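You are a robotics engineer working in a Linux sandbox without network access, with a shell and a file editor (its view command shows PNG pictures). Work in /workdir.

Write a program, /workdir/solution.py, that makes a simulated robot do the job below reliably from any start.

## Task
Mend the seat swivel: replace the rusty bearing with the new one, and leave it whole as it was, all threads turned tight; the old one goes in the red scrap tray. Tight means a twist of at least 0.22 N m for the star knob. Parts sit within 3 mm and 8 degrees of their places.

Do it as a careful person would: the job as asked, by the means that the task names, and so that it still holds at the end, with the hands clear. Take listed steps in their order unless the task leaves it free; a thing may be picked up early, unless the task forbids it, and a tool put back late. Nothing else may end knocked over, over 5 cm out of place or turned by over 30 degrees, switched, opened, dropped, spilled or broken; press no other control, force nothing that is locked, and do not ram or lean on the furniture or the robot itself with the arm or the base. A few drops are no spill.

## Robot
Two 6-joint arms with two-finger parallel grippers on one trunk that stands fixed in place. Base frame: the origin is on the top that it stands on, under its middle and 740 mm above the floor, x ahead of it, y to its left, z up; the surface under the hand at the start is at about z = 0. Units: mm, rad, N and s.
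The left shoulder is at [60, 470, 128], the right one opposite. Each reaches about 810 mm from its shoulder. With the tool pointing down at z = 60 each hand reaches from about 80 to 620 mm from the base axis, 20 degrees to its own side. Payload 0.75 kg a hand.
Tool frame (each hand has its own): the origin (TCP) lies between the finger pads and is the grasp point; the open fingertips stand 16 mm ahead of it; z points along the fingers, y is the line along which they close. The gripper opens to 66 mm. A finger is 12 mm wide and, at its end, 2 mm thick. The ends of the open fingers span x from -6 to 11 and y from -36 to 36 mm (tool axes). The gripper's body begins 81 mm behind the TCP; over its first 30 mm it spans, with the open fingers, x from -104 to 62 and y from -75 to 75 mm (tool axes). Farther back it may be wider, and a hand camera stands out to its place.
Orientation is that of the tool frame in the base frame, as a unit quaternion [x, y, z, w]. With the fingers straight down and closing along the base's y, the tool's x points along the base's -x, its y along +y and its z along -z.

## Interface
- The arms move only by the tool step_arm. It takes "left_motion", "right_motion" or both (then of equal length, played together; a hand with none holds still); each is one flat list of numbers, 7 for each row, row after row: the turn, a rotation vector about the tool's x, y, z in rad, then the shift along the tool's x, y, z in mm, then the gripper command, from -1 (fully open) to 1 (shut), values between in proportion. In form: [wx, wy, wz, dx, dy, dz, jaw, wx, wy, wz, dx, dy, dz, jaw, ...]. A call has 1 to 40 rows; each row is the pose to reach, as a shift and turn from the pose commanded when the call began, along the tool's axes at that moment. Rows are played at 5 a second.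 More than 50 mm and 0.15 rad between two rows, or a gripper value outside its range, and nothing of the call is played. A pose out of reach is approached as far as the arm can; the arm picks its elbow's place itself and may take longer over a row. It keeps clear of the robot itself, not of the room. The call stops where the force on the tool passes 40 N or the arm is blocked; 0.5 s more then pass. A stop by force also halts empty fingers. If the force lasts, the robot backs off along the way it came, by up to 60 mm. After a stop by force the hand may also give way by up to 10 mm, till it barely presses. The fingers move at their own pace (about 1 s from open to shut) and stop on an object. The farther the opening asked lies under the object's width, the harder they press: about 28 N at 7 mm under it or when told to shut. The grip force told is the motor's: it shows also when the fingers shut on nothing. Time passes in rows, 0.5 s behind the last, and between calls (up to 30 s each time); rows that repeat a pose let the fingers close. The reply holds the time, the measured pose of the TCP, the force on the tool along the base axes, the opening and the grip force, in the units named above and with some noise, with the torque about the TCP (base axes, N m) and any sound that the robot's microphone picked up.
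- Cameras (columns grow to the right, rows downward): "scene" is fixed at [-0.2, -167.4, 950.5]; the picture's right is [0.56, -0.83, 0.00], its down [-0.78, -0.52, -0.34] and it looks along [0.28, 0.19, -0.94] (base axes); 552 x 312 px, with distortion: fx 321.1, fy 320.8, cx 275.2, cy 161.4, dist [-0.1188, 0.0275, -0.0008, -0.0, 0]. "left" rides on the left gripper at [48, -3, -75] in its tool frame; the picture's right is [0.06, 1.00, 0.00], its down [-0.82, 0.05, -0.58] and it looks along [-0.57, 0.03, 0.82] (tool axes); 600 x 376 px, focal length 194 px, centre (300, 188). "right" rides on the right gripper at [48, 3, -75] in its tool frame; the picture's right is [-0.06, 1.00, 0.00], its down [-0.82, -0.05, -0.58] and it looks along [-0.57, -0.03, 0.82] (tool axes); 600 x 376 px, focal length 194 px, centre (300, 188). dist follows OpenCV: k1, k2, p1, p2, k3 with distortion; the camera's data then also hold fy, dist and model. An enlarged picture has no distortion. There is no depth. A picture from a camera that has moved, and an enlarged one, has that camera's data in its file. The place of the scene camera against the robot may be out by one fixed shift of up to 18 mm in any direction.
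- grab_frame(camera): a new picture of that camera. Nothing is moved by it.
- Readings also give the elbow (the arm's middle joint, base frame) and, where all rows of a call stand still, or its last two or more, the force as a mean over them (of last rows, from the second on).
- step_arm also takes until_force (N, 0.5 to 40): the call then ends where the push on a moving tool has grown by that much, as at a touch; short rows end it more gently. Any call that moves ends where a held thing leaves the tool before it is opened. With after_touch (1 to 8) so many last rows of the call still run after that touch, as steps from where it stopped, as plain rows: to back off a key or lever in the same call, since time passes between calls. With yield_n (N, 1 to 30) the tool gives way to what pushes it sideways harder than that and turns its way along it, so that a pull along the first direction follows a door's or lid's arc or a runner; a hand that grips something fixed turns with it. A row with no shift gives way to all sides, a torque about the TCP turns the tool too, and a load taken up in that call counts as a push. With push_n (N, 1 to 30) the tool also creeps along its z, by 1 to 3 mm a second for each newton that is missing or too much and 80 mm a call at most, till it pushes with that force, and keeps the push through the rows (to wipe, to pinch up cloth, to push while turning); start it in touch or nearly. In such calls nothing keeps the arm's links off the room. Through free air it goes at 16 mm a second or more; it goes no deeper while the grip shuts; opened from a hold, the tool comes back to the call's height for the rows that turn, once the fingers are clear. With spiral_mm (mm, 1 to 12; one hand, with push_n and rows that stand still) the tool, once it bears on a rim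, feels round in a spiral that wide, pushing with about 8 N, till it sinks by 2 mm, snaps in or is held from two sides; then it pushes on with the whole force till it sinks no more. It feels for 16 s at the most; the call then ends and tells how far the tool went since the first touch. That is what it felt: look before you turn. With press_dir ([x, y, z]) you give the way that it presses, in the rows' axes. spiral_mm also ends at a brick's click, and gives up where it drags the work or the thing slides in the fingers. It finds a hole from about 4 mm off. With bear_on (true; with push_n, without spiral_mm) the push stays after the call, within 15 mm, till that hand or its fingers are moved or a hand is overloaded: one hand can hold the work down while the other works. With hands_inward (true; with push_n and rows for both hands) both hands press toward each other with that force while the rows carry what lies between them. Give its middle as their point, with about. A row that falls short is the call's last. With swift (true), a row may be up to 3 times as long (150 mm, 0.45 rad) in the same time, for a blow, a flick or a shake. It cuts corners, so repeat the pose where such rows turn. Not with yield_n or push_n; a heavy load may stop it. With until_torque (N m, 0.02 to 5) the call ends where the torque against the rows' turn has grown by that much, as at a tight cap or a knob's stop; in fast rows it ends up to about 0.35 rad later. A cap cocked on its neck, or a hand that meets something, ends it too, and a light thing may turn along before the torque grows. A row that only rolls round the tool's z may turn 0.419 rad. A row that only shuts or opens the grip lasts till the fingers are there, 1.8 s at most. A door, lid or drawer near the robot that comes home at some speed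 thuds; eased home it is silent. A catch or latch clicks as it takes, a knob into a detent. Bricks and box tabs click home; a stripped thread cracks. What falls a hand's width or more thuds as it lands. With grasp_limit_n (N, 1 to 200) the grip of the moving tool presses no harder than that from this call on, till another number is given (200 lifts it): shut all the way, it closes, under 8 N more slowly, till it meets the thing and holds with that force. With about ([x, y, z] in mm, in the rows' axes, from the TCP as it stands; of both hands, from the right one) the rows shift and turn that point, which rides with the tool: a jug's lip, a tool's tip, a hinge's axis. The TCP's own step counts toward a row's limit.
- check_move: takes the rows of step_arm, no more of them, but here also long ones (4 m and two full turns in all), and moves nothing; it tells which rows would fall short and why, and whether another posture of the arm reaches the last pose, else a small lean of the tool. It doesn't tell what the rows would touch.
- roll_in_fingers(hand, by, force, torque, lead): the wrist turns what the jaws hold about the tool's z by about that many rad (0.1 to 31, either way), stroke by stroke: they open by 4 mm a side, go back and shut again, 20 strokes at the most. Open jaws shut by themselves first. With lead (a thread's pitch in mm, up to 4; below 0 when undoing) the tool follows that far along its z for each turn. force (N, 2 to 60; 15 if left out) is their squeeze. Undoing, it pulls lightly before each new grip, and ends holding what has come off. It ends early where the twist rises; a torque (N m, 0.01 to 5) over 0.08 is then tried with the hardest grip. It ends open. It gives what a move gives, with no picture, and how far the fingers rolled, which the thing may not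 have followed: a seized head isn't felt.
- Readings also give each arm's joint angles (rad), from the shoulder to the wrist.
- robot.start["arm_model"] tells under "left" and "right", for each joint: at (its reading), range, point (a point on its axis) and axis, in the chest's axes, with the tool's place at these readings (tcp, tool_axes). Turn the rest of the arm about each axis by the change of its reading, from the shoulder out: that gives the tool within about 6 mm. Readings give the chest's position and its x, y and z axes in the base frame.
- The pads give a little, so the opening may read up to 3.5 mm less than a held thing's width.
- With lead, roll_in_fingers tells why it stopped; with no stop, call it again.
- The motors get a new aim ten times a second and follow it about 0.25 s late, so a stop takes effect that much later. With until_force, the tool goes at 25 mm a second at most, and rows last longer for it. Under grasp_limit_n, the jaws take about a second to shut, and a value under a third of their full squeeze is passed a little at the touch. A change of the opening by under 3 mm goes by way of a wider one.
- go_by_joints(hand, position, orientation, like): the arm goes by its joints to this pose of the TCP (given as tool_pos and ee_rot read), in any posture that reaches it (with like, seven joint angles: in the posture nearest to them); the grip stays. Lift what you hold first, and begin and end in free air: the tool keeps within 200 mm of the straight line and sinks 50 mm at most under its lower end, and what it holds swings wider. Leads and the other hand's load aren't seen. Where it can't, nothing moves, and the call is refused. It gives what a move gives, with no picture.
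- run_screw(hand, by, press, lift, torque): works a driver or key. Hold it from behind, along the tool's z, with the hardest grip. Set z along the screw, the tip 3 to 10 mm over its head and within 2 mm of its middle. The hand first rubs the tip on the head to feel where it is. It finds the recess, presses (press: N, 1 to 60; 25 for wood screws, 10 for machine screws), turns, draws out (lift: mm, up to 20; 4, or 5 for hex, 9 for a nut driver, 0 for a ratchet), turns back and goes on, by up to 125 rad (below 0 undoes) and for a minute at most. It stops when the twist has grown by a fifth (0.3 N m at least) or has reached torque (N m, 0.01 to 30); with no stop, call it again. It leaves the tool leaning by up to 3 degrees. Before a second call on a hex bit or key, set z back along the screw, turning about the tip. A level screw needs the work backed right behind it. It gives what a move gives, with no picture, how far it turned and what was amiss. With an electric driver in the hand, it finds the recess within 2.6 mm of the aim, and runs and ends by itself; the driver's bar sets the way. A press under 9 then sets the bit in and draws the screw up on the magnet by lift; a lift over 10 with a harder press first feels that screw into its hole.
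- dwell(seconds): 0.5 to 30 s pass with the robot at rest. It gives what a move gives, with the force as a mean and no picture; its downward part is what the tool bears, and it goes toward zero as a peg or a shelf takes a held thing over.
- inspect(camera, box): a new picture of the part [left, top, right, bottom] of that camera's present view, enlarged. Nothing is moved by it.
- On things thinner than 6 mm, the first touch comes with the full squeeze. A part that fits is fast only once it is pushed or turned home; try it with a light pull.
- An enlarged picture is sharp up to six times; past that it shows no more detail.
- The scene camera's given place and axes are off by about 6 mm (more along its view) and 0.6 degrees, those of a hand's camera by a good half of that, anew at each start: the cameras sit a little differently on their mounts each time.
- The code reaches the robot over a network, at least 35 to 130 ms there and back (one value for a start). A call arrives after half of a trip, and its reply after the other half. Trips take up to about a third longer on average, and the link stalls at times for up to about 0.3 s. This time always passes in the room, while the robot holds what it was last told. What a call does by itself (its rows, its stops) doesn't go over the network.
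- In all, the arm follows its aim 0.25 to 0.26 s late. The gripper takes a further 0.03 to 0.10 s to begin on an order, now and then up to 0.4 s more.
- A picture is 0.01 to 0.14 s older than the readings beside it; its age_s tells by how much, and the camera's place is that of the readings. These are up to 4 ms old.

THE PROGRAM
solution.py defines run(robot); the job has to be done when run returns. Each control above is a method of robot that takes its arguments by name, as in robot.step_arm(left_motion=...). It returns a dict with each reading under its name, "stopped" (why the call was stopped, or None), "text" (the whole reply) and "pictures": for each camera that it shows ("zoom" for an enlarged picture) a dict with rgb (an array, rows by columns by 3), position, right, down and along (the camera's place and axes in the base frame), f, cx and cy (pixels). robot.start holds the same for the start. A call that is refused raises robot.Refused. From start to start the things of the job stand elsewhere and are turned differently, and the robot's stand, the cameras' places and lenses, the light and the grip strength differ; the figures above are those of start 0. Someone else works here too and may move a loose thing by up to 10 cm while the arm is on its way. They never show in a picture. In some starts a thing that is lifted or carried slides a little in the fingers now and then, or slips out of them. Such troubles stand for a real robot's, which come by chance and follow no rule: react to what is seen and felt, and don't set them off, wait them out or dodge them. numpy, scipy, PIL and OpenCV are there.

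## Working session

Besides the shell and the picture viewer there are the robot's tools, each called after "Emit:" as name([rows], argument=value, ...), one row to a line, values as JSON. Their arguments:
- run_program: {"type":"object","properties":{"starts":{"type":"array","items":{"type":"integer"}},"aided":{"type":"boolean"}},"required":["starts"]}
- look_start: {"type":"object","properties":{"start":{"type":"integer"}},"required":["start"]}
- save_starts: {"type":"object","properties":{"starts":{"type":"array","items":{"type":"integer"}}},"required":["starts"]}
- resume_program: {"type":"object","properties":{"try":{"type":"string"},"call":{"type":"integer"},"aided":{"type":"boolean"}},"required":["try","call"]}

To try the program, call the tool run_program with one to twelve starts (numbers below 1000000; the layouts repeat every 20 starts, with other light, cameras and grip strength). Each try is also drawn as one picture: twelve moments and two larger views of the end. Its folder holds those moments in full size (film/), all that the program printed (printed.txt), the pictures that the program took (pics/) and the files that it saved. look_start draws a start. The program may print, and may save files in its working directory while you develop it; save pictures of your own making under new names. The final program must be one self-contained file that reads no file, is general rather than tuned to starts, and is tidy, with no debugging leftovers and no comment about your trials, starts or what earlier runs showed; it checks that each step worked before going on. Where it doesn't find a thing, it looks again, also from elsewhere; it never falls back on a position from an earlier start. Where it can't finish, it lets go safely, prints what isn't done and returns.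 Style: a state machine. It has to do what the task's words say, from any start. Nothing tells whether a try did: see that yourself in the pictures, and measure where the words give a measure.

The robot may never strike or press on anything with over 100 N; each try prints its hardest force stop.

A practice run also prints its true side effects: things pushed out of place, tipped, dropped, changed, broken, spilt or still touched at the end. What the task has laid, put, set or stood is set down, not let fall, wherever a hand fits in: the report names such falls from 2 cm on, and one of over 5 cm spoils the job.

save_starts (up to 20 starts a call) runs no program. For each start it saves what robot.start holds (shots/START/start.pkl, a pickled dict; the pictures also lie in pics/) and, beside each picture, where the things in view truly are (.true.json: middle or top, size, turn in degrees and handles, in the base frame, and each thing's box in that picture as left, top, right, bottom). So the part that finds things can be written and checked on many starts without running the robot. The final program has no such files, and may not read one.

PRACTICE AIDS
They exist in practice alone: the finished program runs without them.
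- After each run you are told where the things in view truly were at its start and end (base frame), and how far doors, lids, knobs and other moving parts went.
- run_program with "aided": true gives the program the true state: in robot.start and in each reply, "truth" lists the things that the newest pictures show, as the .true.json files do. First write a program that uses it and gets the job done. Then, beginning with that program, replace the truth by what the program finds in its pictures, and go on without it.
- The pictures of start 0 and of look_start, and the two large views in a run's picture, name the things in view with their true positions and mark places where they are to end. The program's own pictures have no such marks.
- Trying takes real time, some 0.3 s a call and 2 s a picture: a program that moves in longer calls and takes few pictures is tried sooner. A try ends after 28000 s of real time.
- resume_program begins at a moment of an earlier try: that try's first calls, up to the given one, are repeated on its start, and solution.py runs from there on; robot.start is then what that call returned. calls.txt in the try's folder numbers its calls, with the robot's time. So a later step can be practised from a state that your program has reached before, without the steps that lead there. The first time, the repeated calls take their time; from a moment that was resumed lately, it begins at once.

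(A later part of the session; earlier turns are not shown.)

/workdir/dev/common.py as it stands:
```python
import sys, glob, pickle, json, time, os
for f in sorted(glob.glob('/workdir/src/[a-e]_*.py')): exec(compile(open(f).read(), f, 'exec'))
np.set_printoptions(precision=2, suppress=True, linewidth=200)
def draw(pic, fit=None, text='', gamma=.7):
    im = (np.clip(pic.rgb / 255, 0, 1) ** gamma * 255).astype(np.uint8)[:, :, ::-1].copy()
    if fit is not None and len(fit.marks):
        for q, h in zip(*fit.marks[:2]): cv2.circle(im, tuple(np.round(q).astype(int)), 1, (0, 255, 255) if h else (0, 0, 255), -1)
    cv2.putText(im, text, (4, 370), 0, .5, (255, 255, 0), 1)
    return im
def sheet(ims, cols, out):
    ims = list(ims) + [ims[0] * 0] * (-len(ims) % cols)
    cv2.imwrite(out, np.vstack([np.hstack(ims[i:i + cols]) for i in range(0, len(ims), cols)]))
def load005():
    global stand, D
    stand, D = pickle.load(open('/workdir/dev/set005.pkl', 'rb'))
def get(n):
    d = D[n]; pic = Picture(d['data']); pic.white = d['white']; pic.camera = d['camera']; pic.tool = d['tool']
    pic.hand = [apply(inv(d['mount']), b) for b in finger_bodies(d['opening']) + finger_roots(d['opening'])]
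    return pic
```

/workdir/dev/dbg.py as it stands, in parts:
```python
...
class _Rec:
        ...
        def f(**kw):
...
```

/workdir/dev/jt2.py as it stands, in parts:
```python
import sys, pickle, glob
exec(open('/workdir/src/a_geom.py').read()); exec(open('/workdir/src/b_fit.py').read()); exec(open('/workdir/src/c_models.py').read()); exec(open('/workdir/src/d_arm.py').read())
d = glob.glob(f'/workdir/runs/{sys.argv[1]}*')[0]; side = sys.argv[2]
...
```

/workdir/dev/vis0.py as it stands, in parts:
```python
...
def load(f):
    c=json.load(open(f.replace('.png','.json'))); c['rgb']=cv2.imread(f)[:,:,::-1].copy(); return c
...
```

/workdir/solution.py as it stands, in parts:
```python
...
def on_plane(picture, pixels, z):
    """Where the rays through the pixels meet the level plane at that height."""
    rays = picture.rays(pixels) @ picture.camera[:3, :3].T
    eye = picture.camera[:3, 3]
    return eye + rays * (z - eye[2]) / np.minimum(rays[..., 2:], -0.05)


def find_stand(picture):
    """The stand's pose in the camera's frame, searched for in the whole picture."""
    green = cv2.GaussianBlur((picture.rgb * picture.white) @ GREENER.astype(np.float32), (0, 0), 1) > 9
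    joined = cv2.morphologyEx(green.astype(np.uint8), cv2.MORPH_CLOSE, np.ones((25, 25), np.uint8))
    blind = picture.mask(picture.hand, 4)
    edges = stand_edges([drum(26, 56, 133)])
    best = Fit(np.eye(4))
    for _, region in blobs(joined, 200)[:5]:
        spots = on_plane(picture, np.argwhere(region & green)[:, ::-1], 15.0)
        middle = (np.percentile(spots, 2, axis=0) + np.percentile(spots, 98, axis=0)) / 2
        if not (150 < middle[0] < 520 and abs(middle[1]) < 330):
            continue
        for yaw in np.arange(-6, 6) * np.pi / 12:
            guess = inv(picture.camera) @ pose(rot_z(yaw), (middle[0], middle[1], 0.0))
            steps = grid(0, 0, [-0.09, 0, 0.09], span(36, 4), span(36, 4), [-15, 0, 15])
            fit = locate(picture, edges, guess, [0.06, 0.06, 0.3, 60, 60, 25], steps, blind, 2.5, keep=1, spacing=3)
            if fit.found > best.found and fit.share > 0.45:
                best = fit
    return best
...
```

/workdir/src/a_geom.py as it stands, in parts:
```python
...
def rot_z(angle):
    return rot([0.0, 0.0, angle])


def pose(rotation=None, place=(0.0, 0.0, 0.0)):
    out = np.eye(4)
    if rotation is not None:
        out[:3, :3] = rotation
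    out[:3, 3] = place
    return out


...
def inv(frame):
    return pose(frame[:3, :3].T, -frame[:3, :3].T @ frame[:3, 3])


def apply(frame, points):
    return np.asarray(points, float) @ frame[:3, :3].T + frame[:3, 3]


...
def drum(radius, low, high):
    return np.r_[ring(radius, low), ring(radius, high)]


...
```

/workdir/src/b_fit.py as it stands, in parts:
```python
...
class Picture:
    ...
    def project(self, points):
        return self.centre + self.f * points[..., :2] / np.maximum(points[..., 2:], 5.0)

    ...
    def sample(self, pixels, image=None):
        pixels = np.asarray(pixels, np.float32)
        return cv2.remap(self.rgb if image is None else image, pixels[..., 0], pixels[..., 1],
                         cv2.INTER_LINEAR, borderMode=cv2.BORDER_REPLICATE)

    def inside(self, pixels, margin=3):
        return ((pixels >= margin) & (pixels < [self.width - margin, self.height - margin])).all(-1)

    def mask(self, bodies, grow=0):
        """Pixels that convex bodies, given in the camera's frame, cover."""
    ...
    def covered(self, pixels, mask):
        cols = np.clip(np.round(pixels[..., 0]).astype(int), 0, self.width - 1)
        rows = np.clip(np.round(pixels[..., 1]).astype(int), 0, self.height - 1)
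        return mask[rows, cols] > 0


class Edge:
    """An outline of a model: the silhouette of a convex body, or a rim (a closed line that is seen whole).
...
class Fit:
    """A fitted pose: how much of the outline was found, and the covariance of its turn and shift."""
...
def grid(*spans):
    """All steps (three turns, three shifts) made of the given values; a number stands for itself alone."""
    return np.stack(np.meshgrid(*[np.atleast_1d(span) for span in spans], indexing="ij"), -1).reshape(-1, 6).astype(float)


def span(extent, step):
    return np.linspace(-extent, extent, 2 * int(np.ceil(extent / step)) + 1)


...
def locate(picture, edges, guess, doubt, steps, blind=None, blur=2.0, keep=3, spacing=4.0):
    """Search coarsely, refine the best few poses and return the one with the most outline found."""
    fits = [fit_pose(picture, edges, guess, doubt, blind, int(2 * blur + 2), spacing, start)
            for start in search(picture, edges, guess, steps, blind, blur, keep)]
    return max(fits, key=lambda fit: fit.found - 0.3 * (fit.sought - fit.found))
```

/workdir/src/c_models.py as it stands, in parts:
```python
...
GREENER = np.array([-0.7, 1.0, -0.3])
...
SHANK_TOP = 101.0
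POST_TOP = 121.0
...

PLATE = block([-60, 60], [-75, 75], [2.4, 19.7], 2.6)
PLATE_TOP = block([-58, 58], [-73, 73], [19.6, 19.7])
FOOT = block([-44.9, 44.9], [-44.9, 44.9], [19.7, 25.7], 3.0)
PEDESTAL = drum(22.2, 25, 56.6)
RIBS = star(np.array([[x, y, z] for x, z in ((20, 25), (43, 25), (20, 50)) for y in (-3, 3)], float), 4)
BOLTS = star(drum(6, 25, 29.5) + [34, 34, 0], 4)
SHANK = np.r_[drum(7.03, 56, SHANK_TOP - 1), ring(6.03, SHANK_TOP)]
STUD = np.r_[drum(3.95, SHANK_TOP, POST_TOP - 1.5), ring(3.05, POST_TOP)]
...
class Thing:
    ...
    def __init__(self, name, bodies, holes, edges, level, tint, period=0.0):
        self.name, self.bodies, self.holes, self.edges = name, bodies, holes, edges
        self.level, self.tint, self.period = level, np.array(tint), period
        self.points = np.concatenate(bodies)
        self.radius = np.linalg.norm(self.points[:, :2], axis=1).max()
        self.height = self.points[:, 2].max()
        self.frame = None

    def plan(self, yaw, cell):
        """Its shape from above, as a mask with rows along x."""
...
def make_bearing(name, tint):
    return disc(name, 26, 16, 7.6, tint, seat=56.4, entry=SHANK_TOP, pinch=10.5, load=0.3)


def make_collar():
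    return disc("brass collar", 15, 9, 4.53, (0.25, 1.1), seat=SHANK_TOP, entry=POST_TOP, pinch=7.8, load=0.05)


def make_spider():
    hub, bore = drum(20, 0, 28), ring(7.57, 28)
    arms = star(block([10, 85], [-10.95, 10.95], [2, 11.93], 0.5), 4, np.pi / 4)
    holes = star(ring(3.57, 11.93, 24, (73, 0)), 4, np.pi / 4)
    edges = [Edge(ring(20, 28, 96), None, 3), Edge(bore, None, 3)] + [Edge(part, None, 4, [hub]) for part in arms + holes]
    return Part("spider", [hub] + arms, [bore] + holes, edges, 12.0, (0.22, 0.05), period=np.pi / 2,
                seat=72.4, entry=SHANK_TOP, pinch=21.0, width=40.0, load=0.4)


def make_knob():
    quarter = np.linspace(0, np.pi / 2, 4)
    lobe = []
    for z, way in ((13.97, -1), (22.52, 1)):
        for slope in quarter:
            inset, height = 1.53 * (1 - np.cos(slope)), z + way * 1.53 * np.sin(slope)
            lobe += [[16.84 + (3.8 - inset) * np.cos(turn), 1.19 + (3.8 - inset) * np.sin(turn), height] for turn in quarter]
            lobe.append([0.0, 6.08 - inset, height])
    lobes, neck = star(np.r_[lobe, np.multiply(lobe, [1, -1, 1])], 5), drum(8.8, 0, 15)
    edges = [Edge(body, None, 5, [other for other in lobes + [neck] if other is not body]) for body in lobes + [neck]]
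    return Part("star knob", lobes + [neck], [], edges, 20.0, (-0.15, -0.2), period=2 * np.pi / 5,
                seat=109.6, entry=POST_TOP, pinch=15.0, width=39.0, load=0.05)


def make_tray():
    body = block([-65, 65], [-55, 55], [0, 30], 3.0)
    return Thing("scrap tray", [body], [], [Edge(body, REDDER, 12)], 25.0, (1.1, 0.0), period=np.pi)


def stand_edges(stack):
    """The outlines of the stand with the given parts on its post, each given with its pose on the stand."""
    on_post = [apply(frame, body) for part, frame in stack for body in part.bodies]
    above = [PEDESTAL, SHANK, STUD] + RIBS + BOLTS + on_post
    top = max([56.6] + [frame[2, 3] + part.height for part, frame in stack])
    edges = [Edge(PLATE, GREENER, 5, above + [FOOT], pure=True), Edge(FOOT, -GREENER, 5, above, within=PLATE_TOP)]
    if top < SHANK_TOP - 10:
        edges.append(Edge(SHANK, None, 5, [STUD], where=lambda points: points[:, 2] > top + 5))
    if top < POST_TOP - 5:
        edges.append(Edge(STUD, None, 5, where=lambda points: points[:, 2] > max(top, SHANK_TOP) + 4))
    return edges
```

View /workdir/v/m.png

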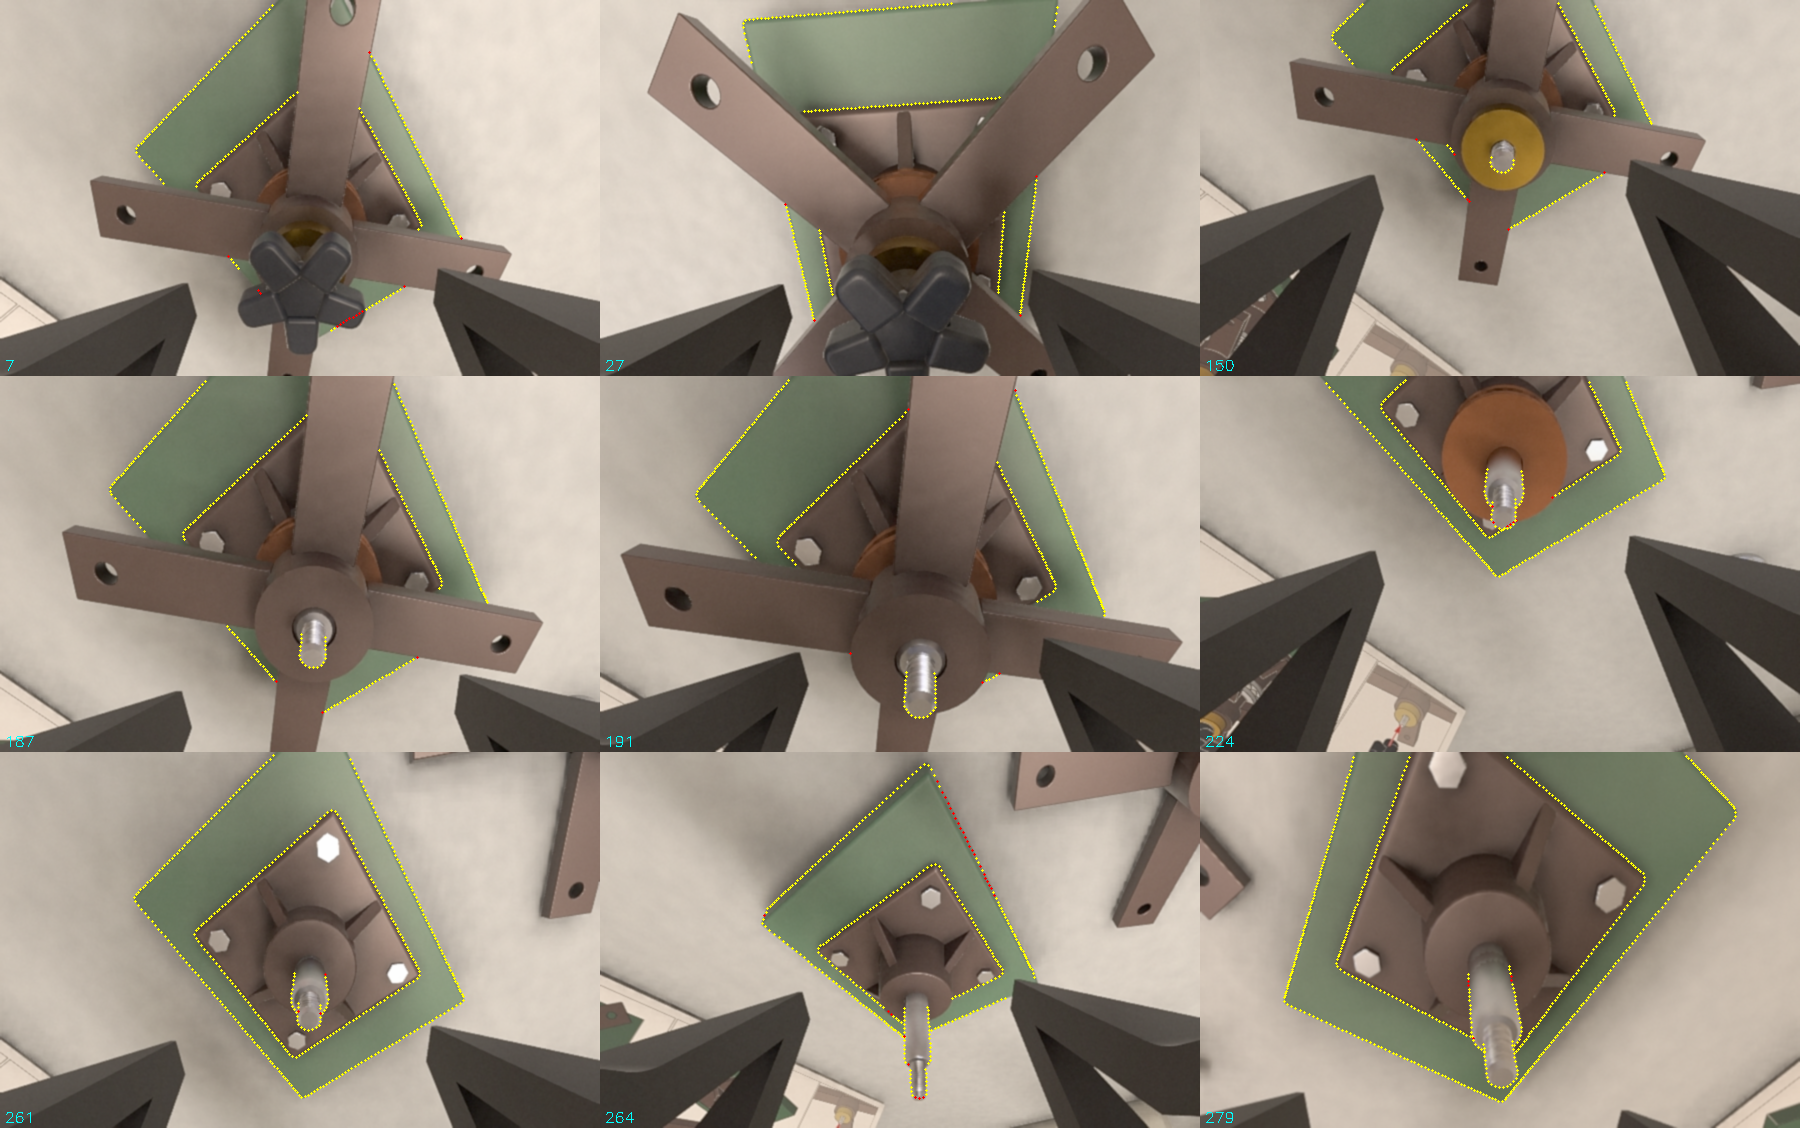

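```bash
cd /workdir && sed -i 's/\[2.4, 19.7\], 2.6/[1.8, 19.0], 2.6/; s/\[19.6, 19.7\]/[18.9, 19.0]/; s/\[19.7, 25.7\], 3.0/[19.0, 25.0], 3.0/; s/drum(22.2, 25, 56.6)/drum(22.2, 25, 56)/; s/max(\[56.6\]/max([56.0]/; s/seat=56.4/seat=56.0/; s/seat=72.4/seat=72.0/; s/seat=109.6/seat=109.5/; s/drum(6, 25, 29.5)/drum(6, 25, 29)/' src/c_models.py && python dev/t2.py | cut -c1-175; grep -v '^$' dev/vis0.py | head -20; python - <<'EOF'
import json
for k in range(20):
    t=json.load(open(f'/workdir/shots/{k}/pics/000_scene.true.json'))['things']
    d={x['name']:x for x in t}
    print(k,[ (n[:6],d[n]['centre'][:2],d[n]['yaw']) for n in ('swivel stand','new bearing','red scrap tray') if n in d])
EOF
```

```text
5 207 215 [-1.59 -1.32 -0.38] [0.86 0.74 0.49] 207 215 [-1.59 -1.32 -0.38] [0.86 0.74 0.49]
7 209 222 [ 0.34  0.31 -0.21] [0.95 0.65 0.41] 209 222 [ 0.34  0.31 -0.21] [0.95 0.65 0.41]
10 252 259 [-0.32  0.18 -0.23] [1.   0.55 0.29] 252 259 [-0.32  0.18 -0.23] [1.   0.55 0.29]
27 235 239 [0.14 0.43 0.07] [1.04 0.46 0.25] 235 239 [0.14 0.43 0.07] [1.04 0.46 0.25]
149 232 238 [ 0.84  0.16 -0.09] [0.95 0.6  0.38] 243 251 [ 0.07 -0.24 -0.33] [0.23 0.24 0.27] brass collar 84 105 [  0.04   0.13 101.03]
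150 172 177 [ 0.66  0.06 -0.14] [1.14 0.72 0.49] 183 188 [ 0.04 -0.29 -0.38] [0.23 0.24 0.29] brass collar 86 107 [  0.07   0.14 101.1 ]
152 239 244 [ 0.53 -0.15 -0.12] [0.86 0.5  0.32] 251 256 [-0.27 -0.53 -0.37] [0.19 0.2  0.23] brass collar 103 120 [  0.06   0.07 100.75]
187 262 267 [-0.2  -0.19  0.13] [0.81 0.43 0.32] 280 285 [-0.45 -0.42  0.03] [0.17 0.18 0.22] spider 494 511 [ 0.05  0.18 72.01]
188 123 128 [ 0.03 -0.24  0.01] [1.15 1.01 0.68] 140 145 [-0.38 -0.39 -0.16] [0.21 0.23 0.35] spider 441 453 [ 0.02  0.11 72.16]
191 242 245 [-0.05 -0.13 -0.06] [0.78 0.57 0.29] 266 273 [-0.58 -0.71  0.01] [0.19 0.24 0.26] spider 465 504 [ 0.1   0.23 71.81]
223 429 431 [ 0.16  0.11 -0.22] [0.47 0.33 0.19] 471 477 [-0.17 -0.13 -0.34] [0.14 0.16 0.14] r 151 176 [-0.16  0.03 56.54]
224 250 253 [ 0.07 -0.03 -0.38] [0.72 0.7  0.35] 286 293 [-0.16 -0.11 -0.47] [0.17 0.19 0.26] r 132 161 [-0.18 -0.02 56.59]
227 313 321 [-0.11 -0.08 -0.12] [0.56 0.35 0.18] 371 390 [-0.69 -0.68 -0.33] [0.16 0.2  0.13] r 146 175 [-0.02  0.23 56.04]
261 406 406 [ 0.38 -0.08 -0.26] [0.6  0.44 0.2 ] 442 445 [-0.09 -0.34 -0.36] [0.16 0.18 0.17]
262 476 476 [ 0.11 -0.38 -0.23] [0.32 0.3  0.15] 539 547 [-0.16 -0.47 -0.3 ] [0.07 0.08 0.11]
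264 254 291 [ 1.51 -0.06 -0.48] [0.65 0.34 0.33] 301 338 [-0.69  0.01 -0.13] [0.24 0.29 0.27]
267 302 307 [-0.23  0.09 -0.15] [0.23 0.2  0.16] 359 373 [-0.11  0.05 -0.15] [0.16 0.19 0.15]
279 463 464 [ 0.2  -0.05 -0.02] [0.34 0.25 0.15] 527 532 [-0.12  0.17 -0.15] [0.11 0.12 0.11]
280 396 396 [0.28 0.12 0.  ] [0.33 0.35 0.17] 473 481 [-0.18  0.25 -0.18] [0.09 0.11 0.13]
import numpy as np, cv2, json, pickle, glob
from scipy.spatial.transform import Rotation as Rot
from scipy.optimize import least_squares
np.set_printoptions(precision=2, suppress=True, linewidth=200)
def load(f):
    c=json.load(open(f.replace('.png','.json'))); c['rgb']=cv2.imread(f)[:,:,::-1].copy(); return c
def camRt(c):
    R=np.array([c['right'],c['down'],c['along']],float); R=Rot.from_matrix(R).as_matrix()
    return R,-R@np.array(c['position'],float)
def proj(c,R,t,P):
    Q=P@R.T+t
    return np.stack([c['cx']+c['f']*Q[...,0]/Q[...,2],c['cy']+c['f']*Q[...,1]/Q[...,2]],-1)
def big(f,box,k,out,grid=10):
    im=cv2.imread(f)[box[1]:box[3],box[0]:box[2]]
    im=(255*(im/255.)**0.7).astype(np.uint8)
    im=cv2.resize(im,None,fx=k,fy=k,interpolation=cv2.INTER_CUBIC)
    cv2.imwrite(out,im)
0 [('swivel', [349.0, -11.0], -90.0), ('new be', [274.0, 179.0], -180.0), ('red sc', [315.0, -278.0], -117.0)]
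1 [('swivel', [349.0, -11.0], -90.0), ('new be', [434.0, 145.0], -83.0), ('red sc', [368.0, -249.0], -93.0)]
2 [('swivel', [349.0, -11.0], -90.0), ('new be', [216.0, 119.0], 134.0), ('red sc', [334.0, -232.0], -107.0)]
3 [('swivel', [349.0, -11.0], -90.0), ('new be', [429.0, 223.0], -4.0), ('red sc', [316.0, -256.0], -65.0)]
4 [('swivel', [349.0, -11.0], -90.0), ('new be', [225.0, 12.0], 80.0), ('red sc', [387.0, -242.0], -64.0)]
5 [('swivel', [349.0, -11.0], -90.0), ('new be', [384.0, 144.0], 165.0), ('red sc', [325.0, -257.0], -110.0)]
6 [('swivel', [349.0, -11.0], -90.0), ('new be', [363.0, 293.0], -117.0), ('red sc', [330.0, -266.0], -102.0)]
7 [('swivel', [349.0, -11.0], -90.0), ('new be', [356.0, 173.0], -56.0), ('red sc', [384.0, -261.0], -60.0)]
8 [('swivel', [349.0, 39.0], -90.0), ('new be', [385.0, 183.0], -11.0), ('red sc', [318.0, -246.0], -62.0)]
9 [('swivel', [349.0, -11.0], -90.0), ('new be', [239.0, 138.0], -140.0), ('red sc', [318.0, -282.0], -109.0)]
10 [('swivel', [349.0, 39.0], -90.0), ('new be', [278.0, 287.0], 125.0), ('red sc', [317.0, -230.0], -79.0)]
11 [('swivel', [349.0, -11.0], -90.0), ('new be', [246.0, 164.0], -126.0), ('red sc', [382.0, -239.0], -74.0)]
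12 [('swivel', [349.0, -11.0], -90.0), ('new be', [326.0, 144.0], -174.0), ('red sc', [364.0, -230.0], -88.0)]
13 [('swivel', [349.0, 39.0], -90.0), ('new be', [338.0, 290.0], 170.0), ('red sc', [336.0, -190.0], -87.0)]
14 [('swivel', [349.0, -11.0], -90.0), ('new be', [309.0, 146.0], 9.0), ('red sc', [354.0, -272.0], -105.0)]
15 [('swivel', [349.0, -11.0], -90.0), ('new be', [348.0, 132.0], -168.0), ('red sc', [317.0, -261.0], -96.0)]
16 [('swivel', [349.0, 39.0], -90.0), ('new be', [266.0, 201.0], 63.0), ('red sc', [384.0, -204.0], -103.0)]
17 [('swivel', [349.0, -11.0], -90.0), ('new be', [380.0, 110.0], 98.0), ('red sc', [371.0, -252.0], -76.0)]
18 [('swivel', [349.0, -11.0], -90.0), ('new be', [210.0, 144.0], -44.0), ('red sc', [316.0, -258.0], -108.0)]
19 [('swivel', [349.0, 39.0], -90.0), ('new be', [345.0, 180.0], -180.0), ('red sc', [343.0, -190.0], -60.0)]
```

```bash
cd /workdir && cat > src/e_see.py <<'EOF'


# ---------------------------------------------------------------- finding things

TABLE = np.array([[40.0, -480.0], [590.0, 480.0]])
CELL = 1.5


def blobs(mask, least):
    count, labels, stats, _ = cv2.connectedComponentsWithStats(mask.astype(np.uint8))
    return [labels == k for k in np.argsort(-stats[:, 4]) if k and stats[k, 4] >= least]


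def on_plane(picture, pixels, z):
    """Where the rays through the pixels meet the level plane at that height."""
    rays = picture.rays(pixels) @ picture.camera[:3, :3].T
    eye = picture.camera[:3, 3]
    return eye + rays * (z - eye[2]) / np.minimum(rays[..., 2:], -0.05)


def find_stand(picture):
    """The stand's pose in the camera's frame, searched for in the whole picture."""
    green = cv2.GaussianBlur((picture.rgb * picture.white) @ GREENER.astype(np.float32), (0, 0), 1) > 9
    joined = cv2.morphologyEx(green.astype(np.uint8), cv2.MORPH_CLOSE, np.ones((25, 25), np.uint8))
    blind = picture.mask(picture.hand, 4)
    edges = stand_edges([drum(26, 56, 133)])
    best = Fit(np.eye(4))
    for region in blobs(joined, 200)[:5]:
        spots = on_plane(picture, np.argwhere(region & green)[:, ::-1], 15.0)
        middle = (np.percentile(spots, 2, axis=0) + np.percentile(spots, 98, axis=0)) / 2
        if not (150 < middle[0] < 520 and abs(middle[1]) < 330):
            continue
        for yaw in np.arange(-6, 6) * np.pi / 12:
            guess = inv(picture.camera) @ pose(rot_z(yaw), (middle[0], middle[1], 0.0))
            steps = grid(0, 0, [-0.09, 0, 0.09], span(36, 4), span(36, 4), [-15, 0, 15])
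            fit = locate(picture, edges, guess, [0.06, 0.06, 0.3, 60, 60, 25], steps, blind, 2.5, keep=1, spacing=3)
            if fit.found > best.found and fit.share > 0.45:
                best = fit
    return best


def from_above(picture, z):
    """The table as a map with rows along x, true for what lies at the height z, and which cells of it were seen."""
    xs, ys = np.meshgrid(*[np.arange(low, high, CELL) for low, high in TABLE.T], indexing="ij")
    points = apply(inv(picture.camera), np.stack([xs, ys, np.full(xs.shape, z)], -1))
    pixels = picture.project(points)
    seen = picture.inside(pixels) & (points[..., 2] > 20) & ~picture.covered(pixels, picture.mask(picture.hand, 4))
    return picture.sample(pixels) * picture.white, seen


def grain(image, contrast):
    """The direction of the edges in each cell, as a vector at twice their angle that is as long as they are clear."""
    soft = cv2.GaussianBlur(np.atleast_3d(image).astype(np.float32), (0, 0), 0.7)
    down, along = (np.atleast_3d(slope) for slope in np.gradient(soft, axis=(0, 1)))
    strength = (down ** 2 + along ** 2).mean(2) + contrast ** 2
    return np.dstack([(down ** 2 - along ** 2).mean(2) / strength, (2 * down * along).mean(2) / strength])


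def tint_of(colours):
    colours = np.maximum(colours, 4.0)
    return np.log(colours[..., :2] / colours[..., 1:])


def candidates(picture, thing, most=4):
    """The likeliest poses of a thing that lies on the table, by its shape from above and its colour."""
    image, seen = from_above(picture, thing.level)
    edges = cv2.GaussianBlur(grain(image, 2.5) * seen[..., None], (0, 0), 0.5 + thing.radius / 50)
    tinted = (np.linalg.norm(tint_of(image) - thing.tint, axis=2) < thing.tint_range) & seen
    yaws = np.arange(0.0, thing.period, 6.0 / thing.radius) if thing.period else [0.0]
    scores = []
    for yaw in yaws:
        plan = thing.plan(yaw, CELL).astype(np.float32)
        outline = grain(plan, 60.0)
        match = sum(cv2.filter2D(edges[..., k], -1, outline[..., k], borderType=cv2.BORDER_CONSTANT) for k in (0, 1))
        cover = cv2.filter2D(tinted.astype(np.float32), -1, plan / plan.sum(), borderType=cv2.BORDER_CONSTANT)
        scores.append(match / np.linalg.norm(outline, axis=2).sum() * np.clip(2 * cover, 0, 1))
    best, turn = np.max(scores, 0), np.argmax(scores, 0)
    found = []
    while len(found) < most and best.max() > 0.12:
        cell = np.unravel_index(best.argmax(), best.shape)
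        found.append((best[cell], pose(rot_z(yaws[turn[cell]]), (*(TABLE[0] + CELL * np.array(cell)), 0.0))))
        cv2.circle(best, (int(cell[1]), int(cell[0])), int(thing.radius / CELL), 0.0, -1)
    return found


def colour_of(picture, thing, frame):
    """The middle colour of a thing, given its pose in the camera's frame."""
    shown = picture.mask([apply(frame, body) for body in thing.bodies]) > picture.mask(picture.hand, 3)
    return np.median(picture.rgb[shown], axis=0) * picture.white if shown.any() else np.zeros(3)
EOF
python - <<'EOF'
import re
p='/workdir/src/c_models.py'; s=open(p).read()
s=s[:s.index('def stand_edges')]+'''def stand_edges(on_post):
    """The outlines of the stand, less what the bodies on its post hide."""
    above = [PEDESTAL, SHANK, STUD] + RIBS + BOLTS + on_post
    top = max(body[:, 2].max() for body in on_post + [PEDESTAL])
    edges = [Edge(PLATE, GREENER, 5, above + [FOOT], pure=True), Edge(FOOT, -GREENER, 5, above, within=PLATE_TOP)]
    if top < SHANK_TOP - 10:
        edges.append(Edge(SHANK, None, 5, [STUD], where=lambda points: points[:, 2] > top + 5))
    if top < POST_TOP - 5:
        edges.append(Edge(STUD, None, 5, where=lambda points: points[:, 2] > max(top, SHANK_TOP) + 4))
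    return edges
'''
s=s.replace("self.frame = None\n","self.frame = None\n        self.tint_range = 0.45\n")
open(p,'w').write(s)
EOF
cat > dev/t3.py <<'EOF'
exec(open('dev/common.py').read()); load005()
N, R, S, C, K, T = make_bearing('new', (0, 0)), make_bearing('rusty', (.55, .55)), make_spider(), make_collar(), make_knob(), make_tray()
for n in (147, 185, 221, 259, 272, 275):
    pic = get(n)
    for th in (N, R, S, C, K, T):
        t = time.time(); c = candidates(pic, th)
        print(n, th.name, round(time.time() - t, 2), [(round(float(s), 2), np.round(f[:2, 3]).astype(int).tolist(), tint_of(colour_of(pic, th, inv(pic.camera) @ f)).round(2).tolist(), int(colour_of(pic, th, inv(pic.camera) @ f).mean())) for s, f in c[:3]])
EOF
python dev/t3.py | sed 's/000*[0-9]*\([],]\)/\1/g; s/9999*[0-9]*\([],]\)/\1/g'
```

```text
147 new 0.09 [(0.62, [248, 183], [0.03, 0.05], 144), (0.38, [223, -146], [0., -0.], 104), (0.37, [313, 135], [0.2, 0.07], 79)]
147 rusty 0.07 [(0.24, [426, 129], [0.28, 0.93], 74), (0.14, [412, 104], [0.28, 0.56], 52)]
147 spider 0.81 [(0.2, [282, -180], [0.05, 0.01], 132), (0.19, [391, -231], [0.10, 0.], 154), (0.19, [412, 1], [0.23, 0.28], 69)]
147 brass collar 0.06 [(0.21, [424, 144], [0.3, 0.95], 76), (0.2, [415, 102], [0.3, 0.61], 49), (0.19, [440, 135], [0.3, 0.93], 78)]
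147 star knob 0.16 [(0.46, [226, -147], [0., -0.01], 80), (0.22, [458, 140], [0.25, 0.2], 96), (0.21, [432, 130], [0.28, 0.56], 84)]
147 scrap tray 1.51 [(0.43, [308, -276], [0.93, 0.10], 93)]
185 new 0.06 [(0.6, [248, 183], [0.03, 0.05], 130), (0.36, [337, 136], [0.18, 0.07], 76), (0.31, [240, 159], [0.03, 0.05], 132)]
185 rusty 0.06 []
185 spider 0.73 [(0.2, [286, -178], [0.03, 0.], 149), (0.19, [276, 63], [-0.02, 0.05], 112), (0.18, [406, 98], [0.25, 0.11], 60)]
185 brass collar 0.06 [(0.66, [150, -147], [0.15, 0.66], 175)]
185 star knob 0.13 [(0.5, [226, -147], [-0.0, -0.07], 56), (0.19, [332, 135], [0.20, 0.1], 70), (0.19, [134, -144], [0.0, 0.05], 168)]
185 scrap tray 1.35 [(0.46, [306, -262], [0.8, 0.10], 91)]
221 new 0.06 [(0.67, [248, 183], [0.03, 0.05], 126), (0.3, [319, -26], [0.2, 0.09], 55), (0.28, [168, -16], [0.14, 0.05], 69)]
221 rusty 0.05 [(0.24, [396, 12], [0.54, 0.47], 89), (0.16, [367, 9], [0.56, 0.46], 49), (0.12, [349, -21], [0.31, 0.28], 44)]
221 spider 0.69 [(0.42, [166, -20], [0.17, 0.05], 73), (0.2, [278, -74], [-0.0, 0.], 140), (0.13, [290, 369], [0., 0.03], 124)]
221 brass collar 0.06 []
221 star knob 0.14 [(0.25, [154, -10], [0.14, 0.05], 106), (0.22, [240, 162], [0.01, 0.03], 123), (0.21, [178, -27], [0.18, 0.09], 53)]
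221 scrap tray 1.39 []
259 new 0.06 [(0.31, [150, -150], [0.03, 0.0], 179), (0.31, [232, -152], [0., -0.], 100), (0.27, [547, -30], [0.02, 0.02], 178)]
259 rusty 0.06 [(0.58, [298, -270], [0.57, 0.50], 79), (0.14, [296, -236], [0.6, 0.11], 89)]
259 spider 0.75 [(0.31, [168, -20], [0.2, 0.07], 73), (0.18, [288, -194], [0.61, 0.05], 88), (0.18, [514, -10], [0.0, 0.01], 161)]
259 brass collar 0.06 [(0.79, [151, -146], [0.25, 1.1], 114)]
259 star knob 0.14 [(0.49, [226, -142], [-0.0, -0.05], 72), (0.27, [232, -162], [0., -0.0], 88), (0.2, [548, -202], [0.01, 0.02], 174)]
259 scrap tray 1.4 [(0.74, [306, -270], [0.70, 0.23], 74)]
272 new 0.06 [(0.74, [248, 182], [0., -0.01], 197), (0.48, [366, -75], [0.2, 0.05], 60), (0.33, [364, 57], [-0.25, 0.20], 92)]
272 rusty 0.06 [(0.36, [301, -298], [0.81, 0.21], 74), (0.13, [296, -273], [0.95, 0.17], 66)]
272 spider 0.73 [(0.21, [274, 66], [-0.0, 0.0], 155), (0.18, [404, -152], [-0.0, -0.], 170), (0.17, [280, -88], [-0.23, 0.18], 100)]
272 brass collar 0.06 []
272 star knob 0.14 [(0.27, [230, 183], [-0., -0.02], 233), (0.24, [115, 24], [0.14, -0.0], 104), (0.23, [265, 182], [0.02, -0.0], 150)]
272 scrap tray 1.36 [(0.32, [308, -292], [0.97, 0.15], 60), (0.17, [366, -219], [0., -0.], 155)]
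275 new 0.06 [(0.6, [250, 180], [0.05, 0.01], 122), (0.29, [368, 51], [-0.21, 0.18], 85), (0.29, [328, -126], [-0.05, 0.05], 135)]
275 rusty 0.05 [(0.35, [304, -318], [0.8, 0.27], 77)]
275 spider 0.71 [(0.22, [276, 63], [0.0, 0.], 138), (0.18, [270, -26], [-0.18, 0.18], 102), (0.17, [470, -274], [0., -0.0], 150)]
275 brass collar 0.06 []
275 star knob 0.14 [(0.21, [259, 212], [0.01, 0.05], 92), (0.2, [235, 176], [0., -0.], 155), (0.2, [258, 192], [0.05, 0.05], 109)]
275 scrap tray 1.34 [(0.28, [312, -322], [1.02, 0.14], 61), (0.25, [312, -228], [0.86, 0.17], 72), (0.15, [304, -146], [0.05, 0.15], 110)]
```

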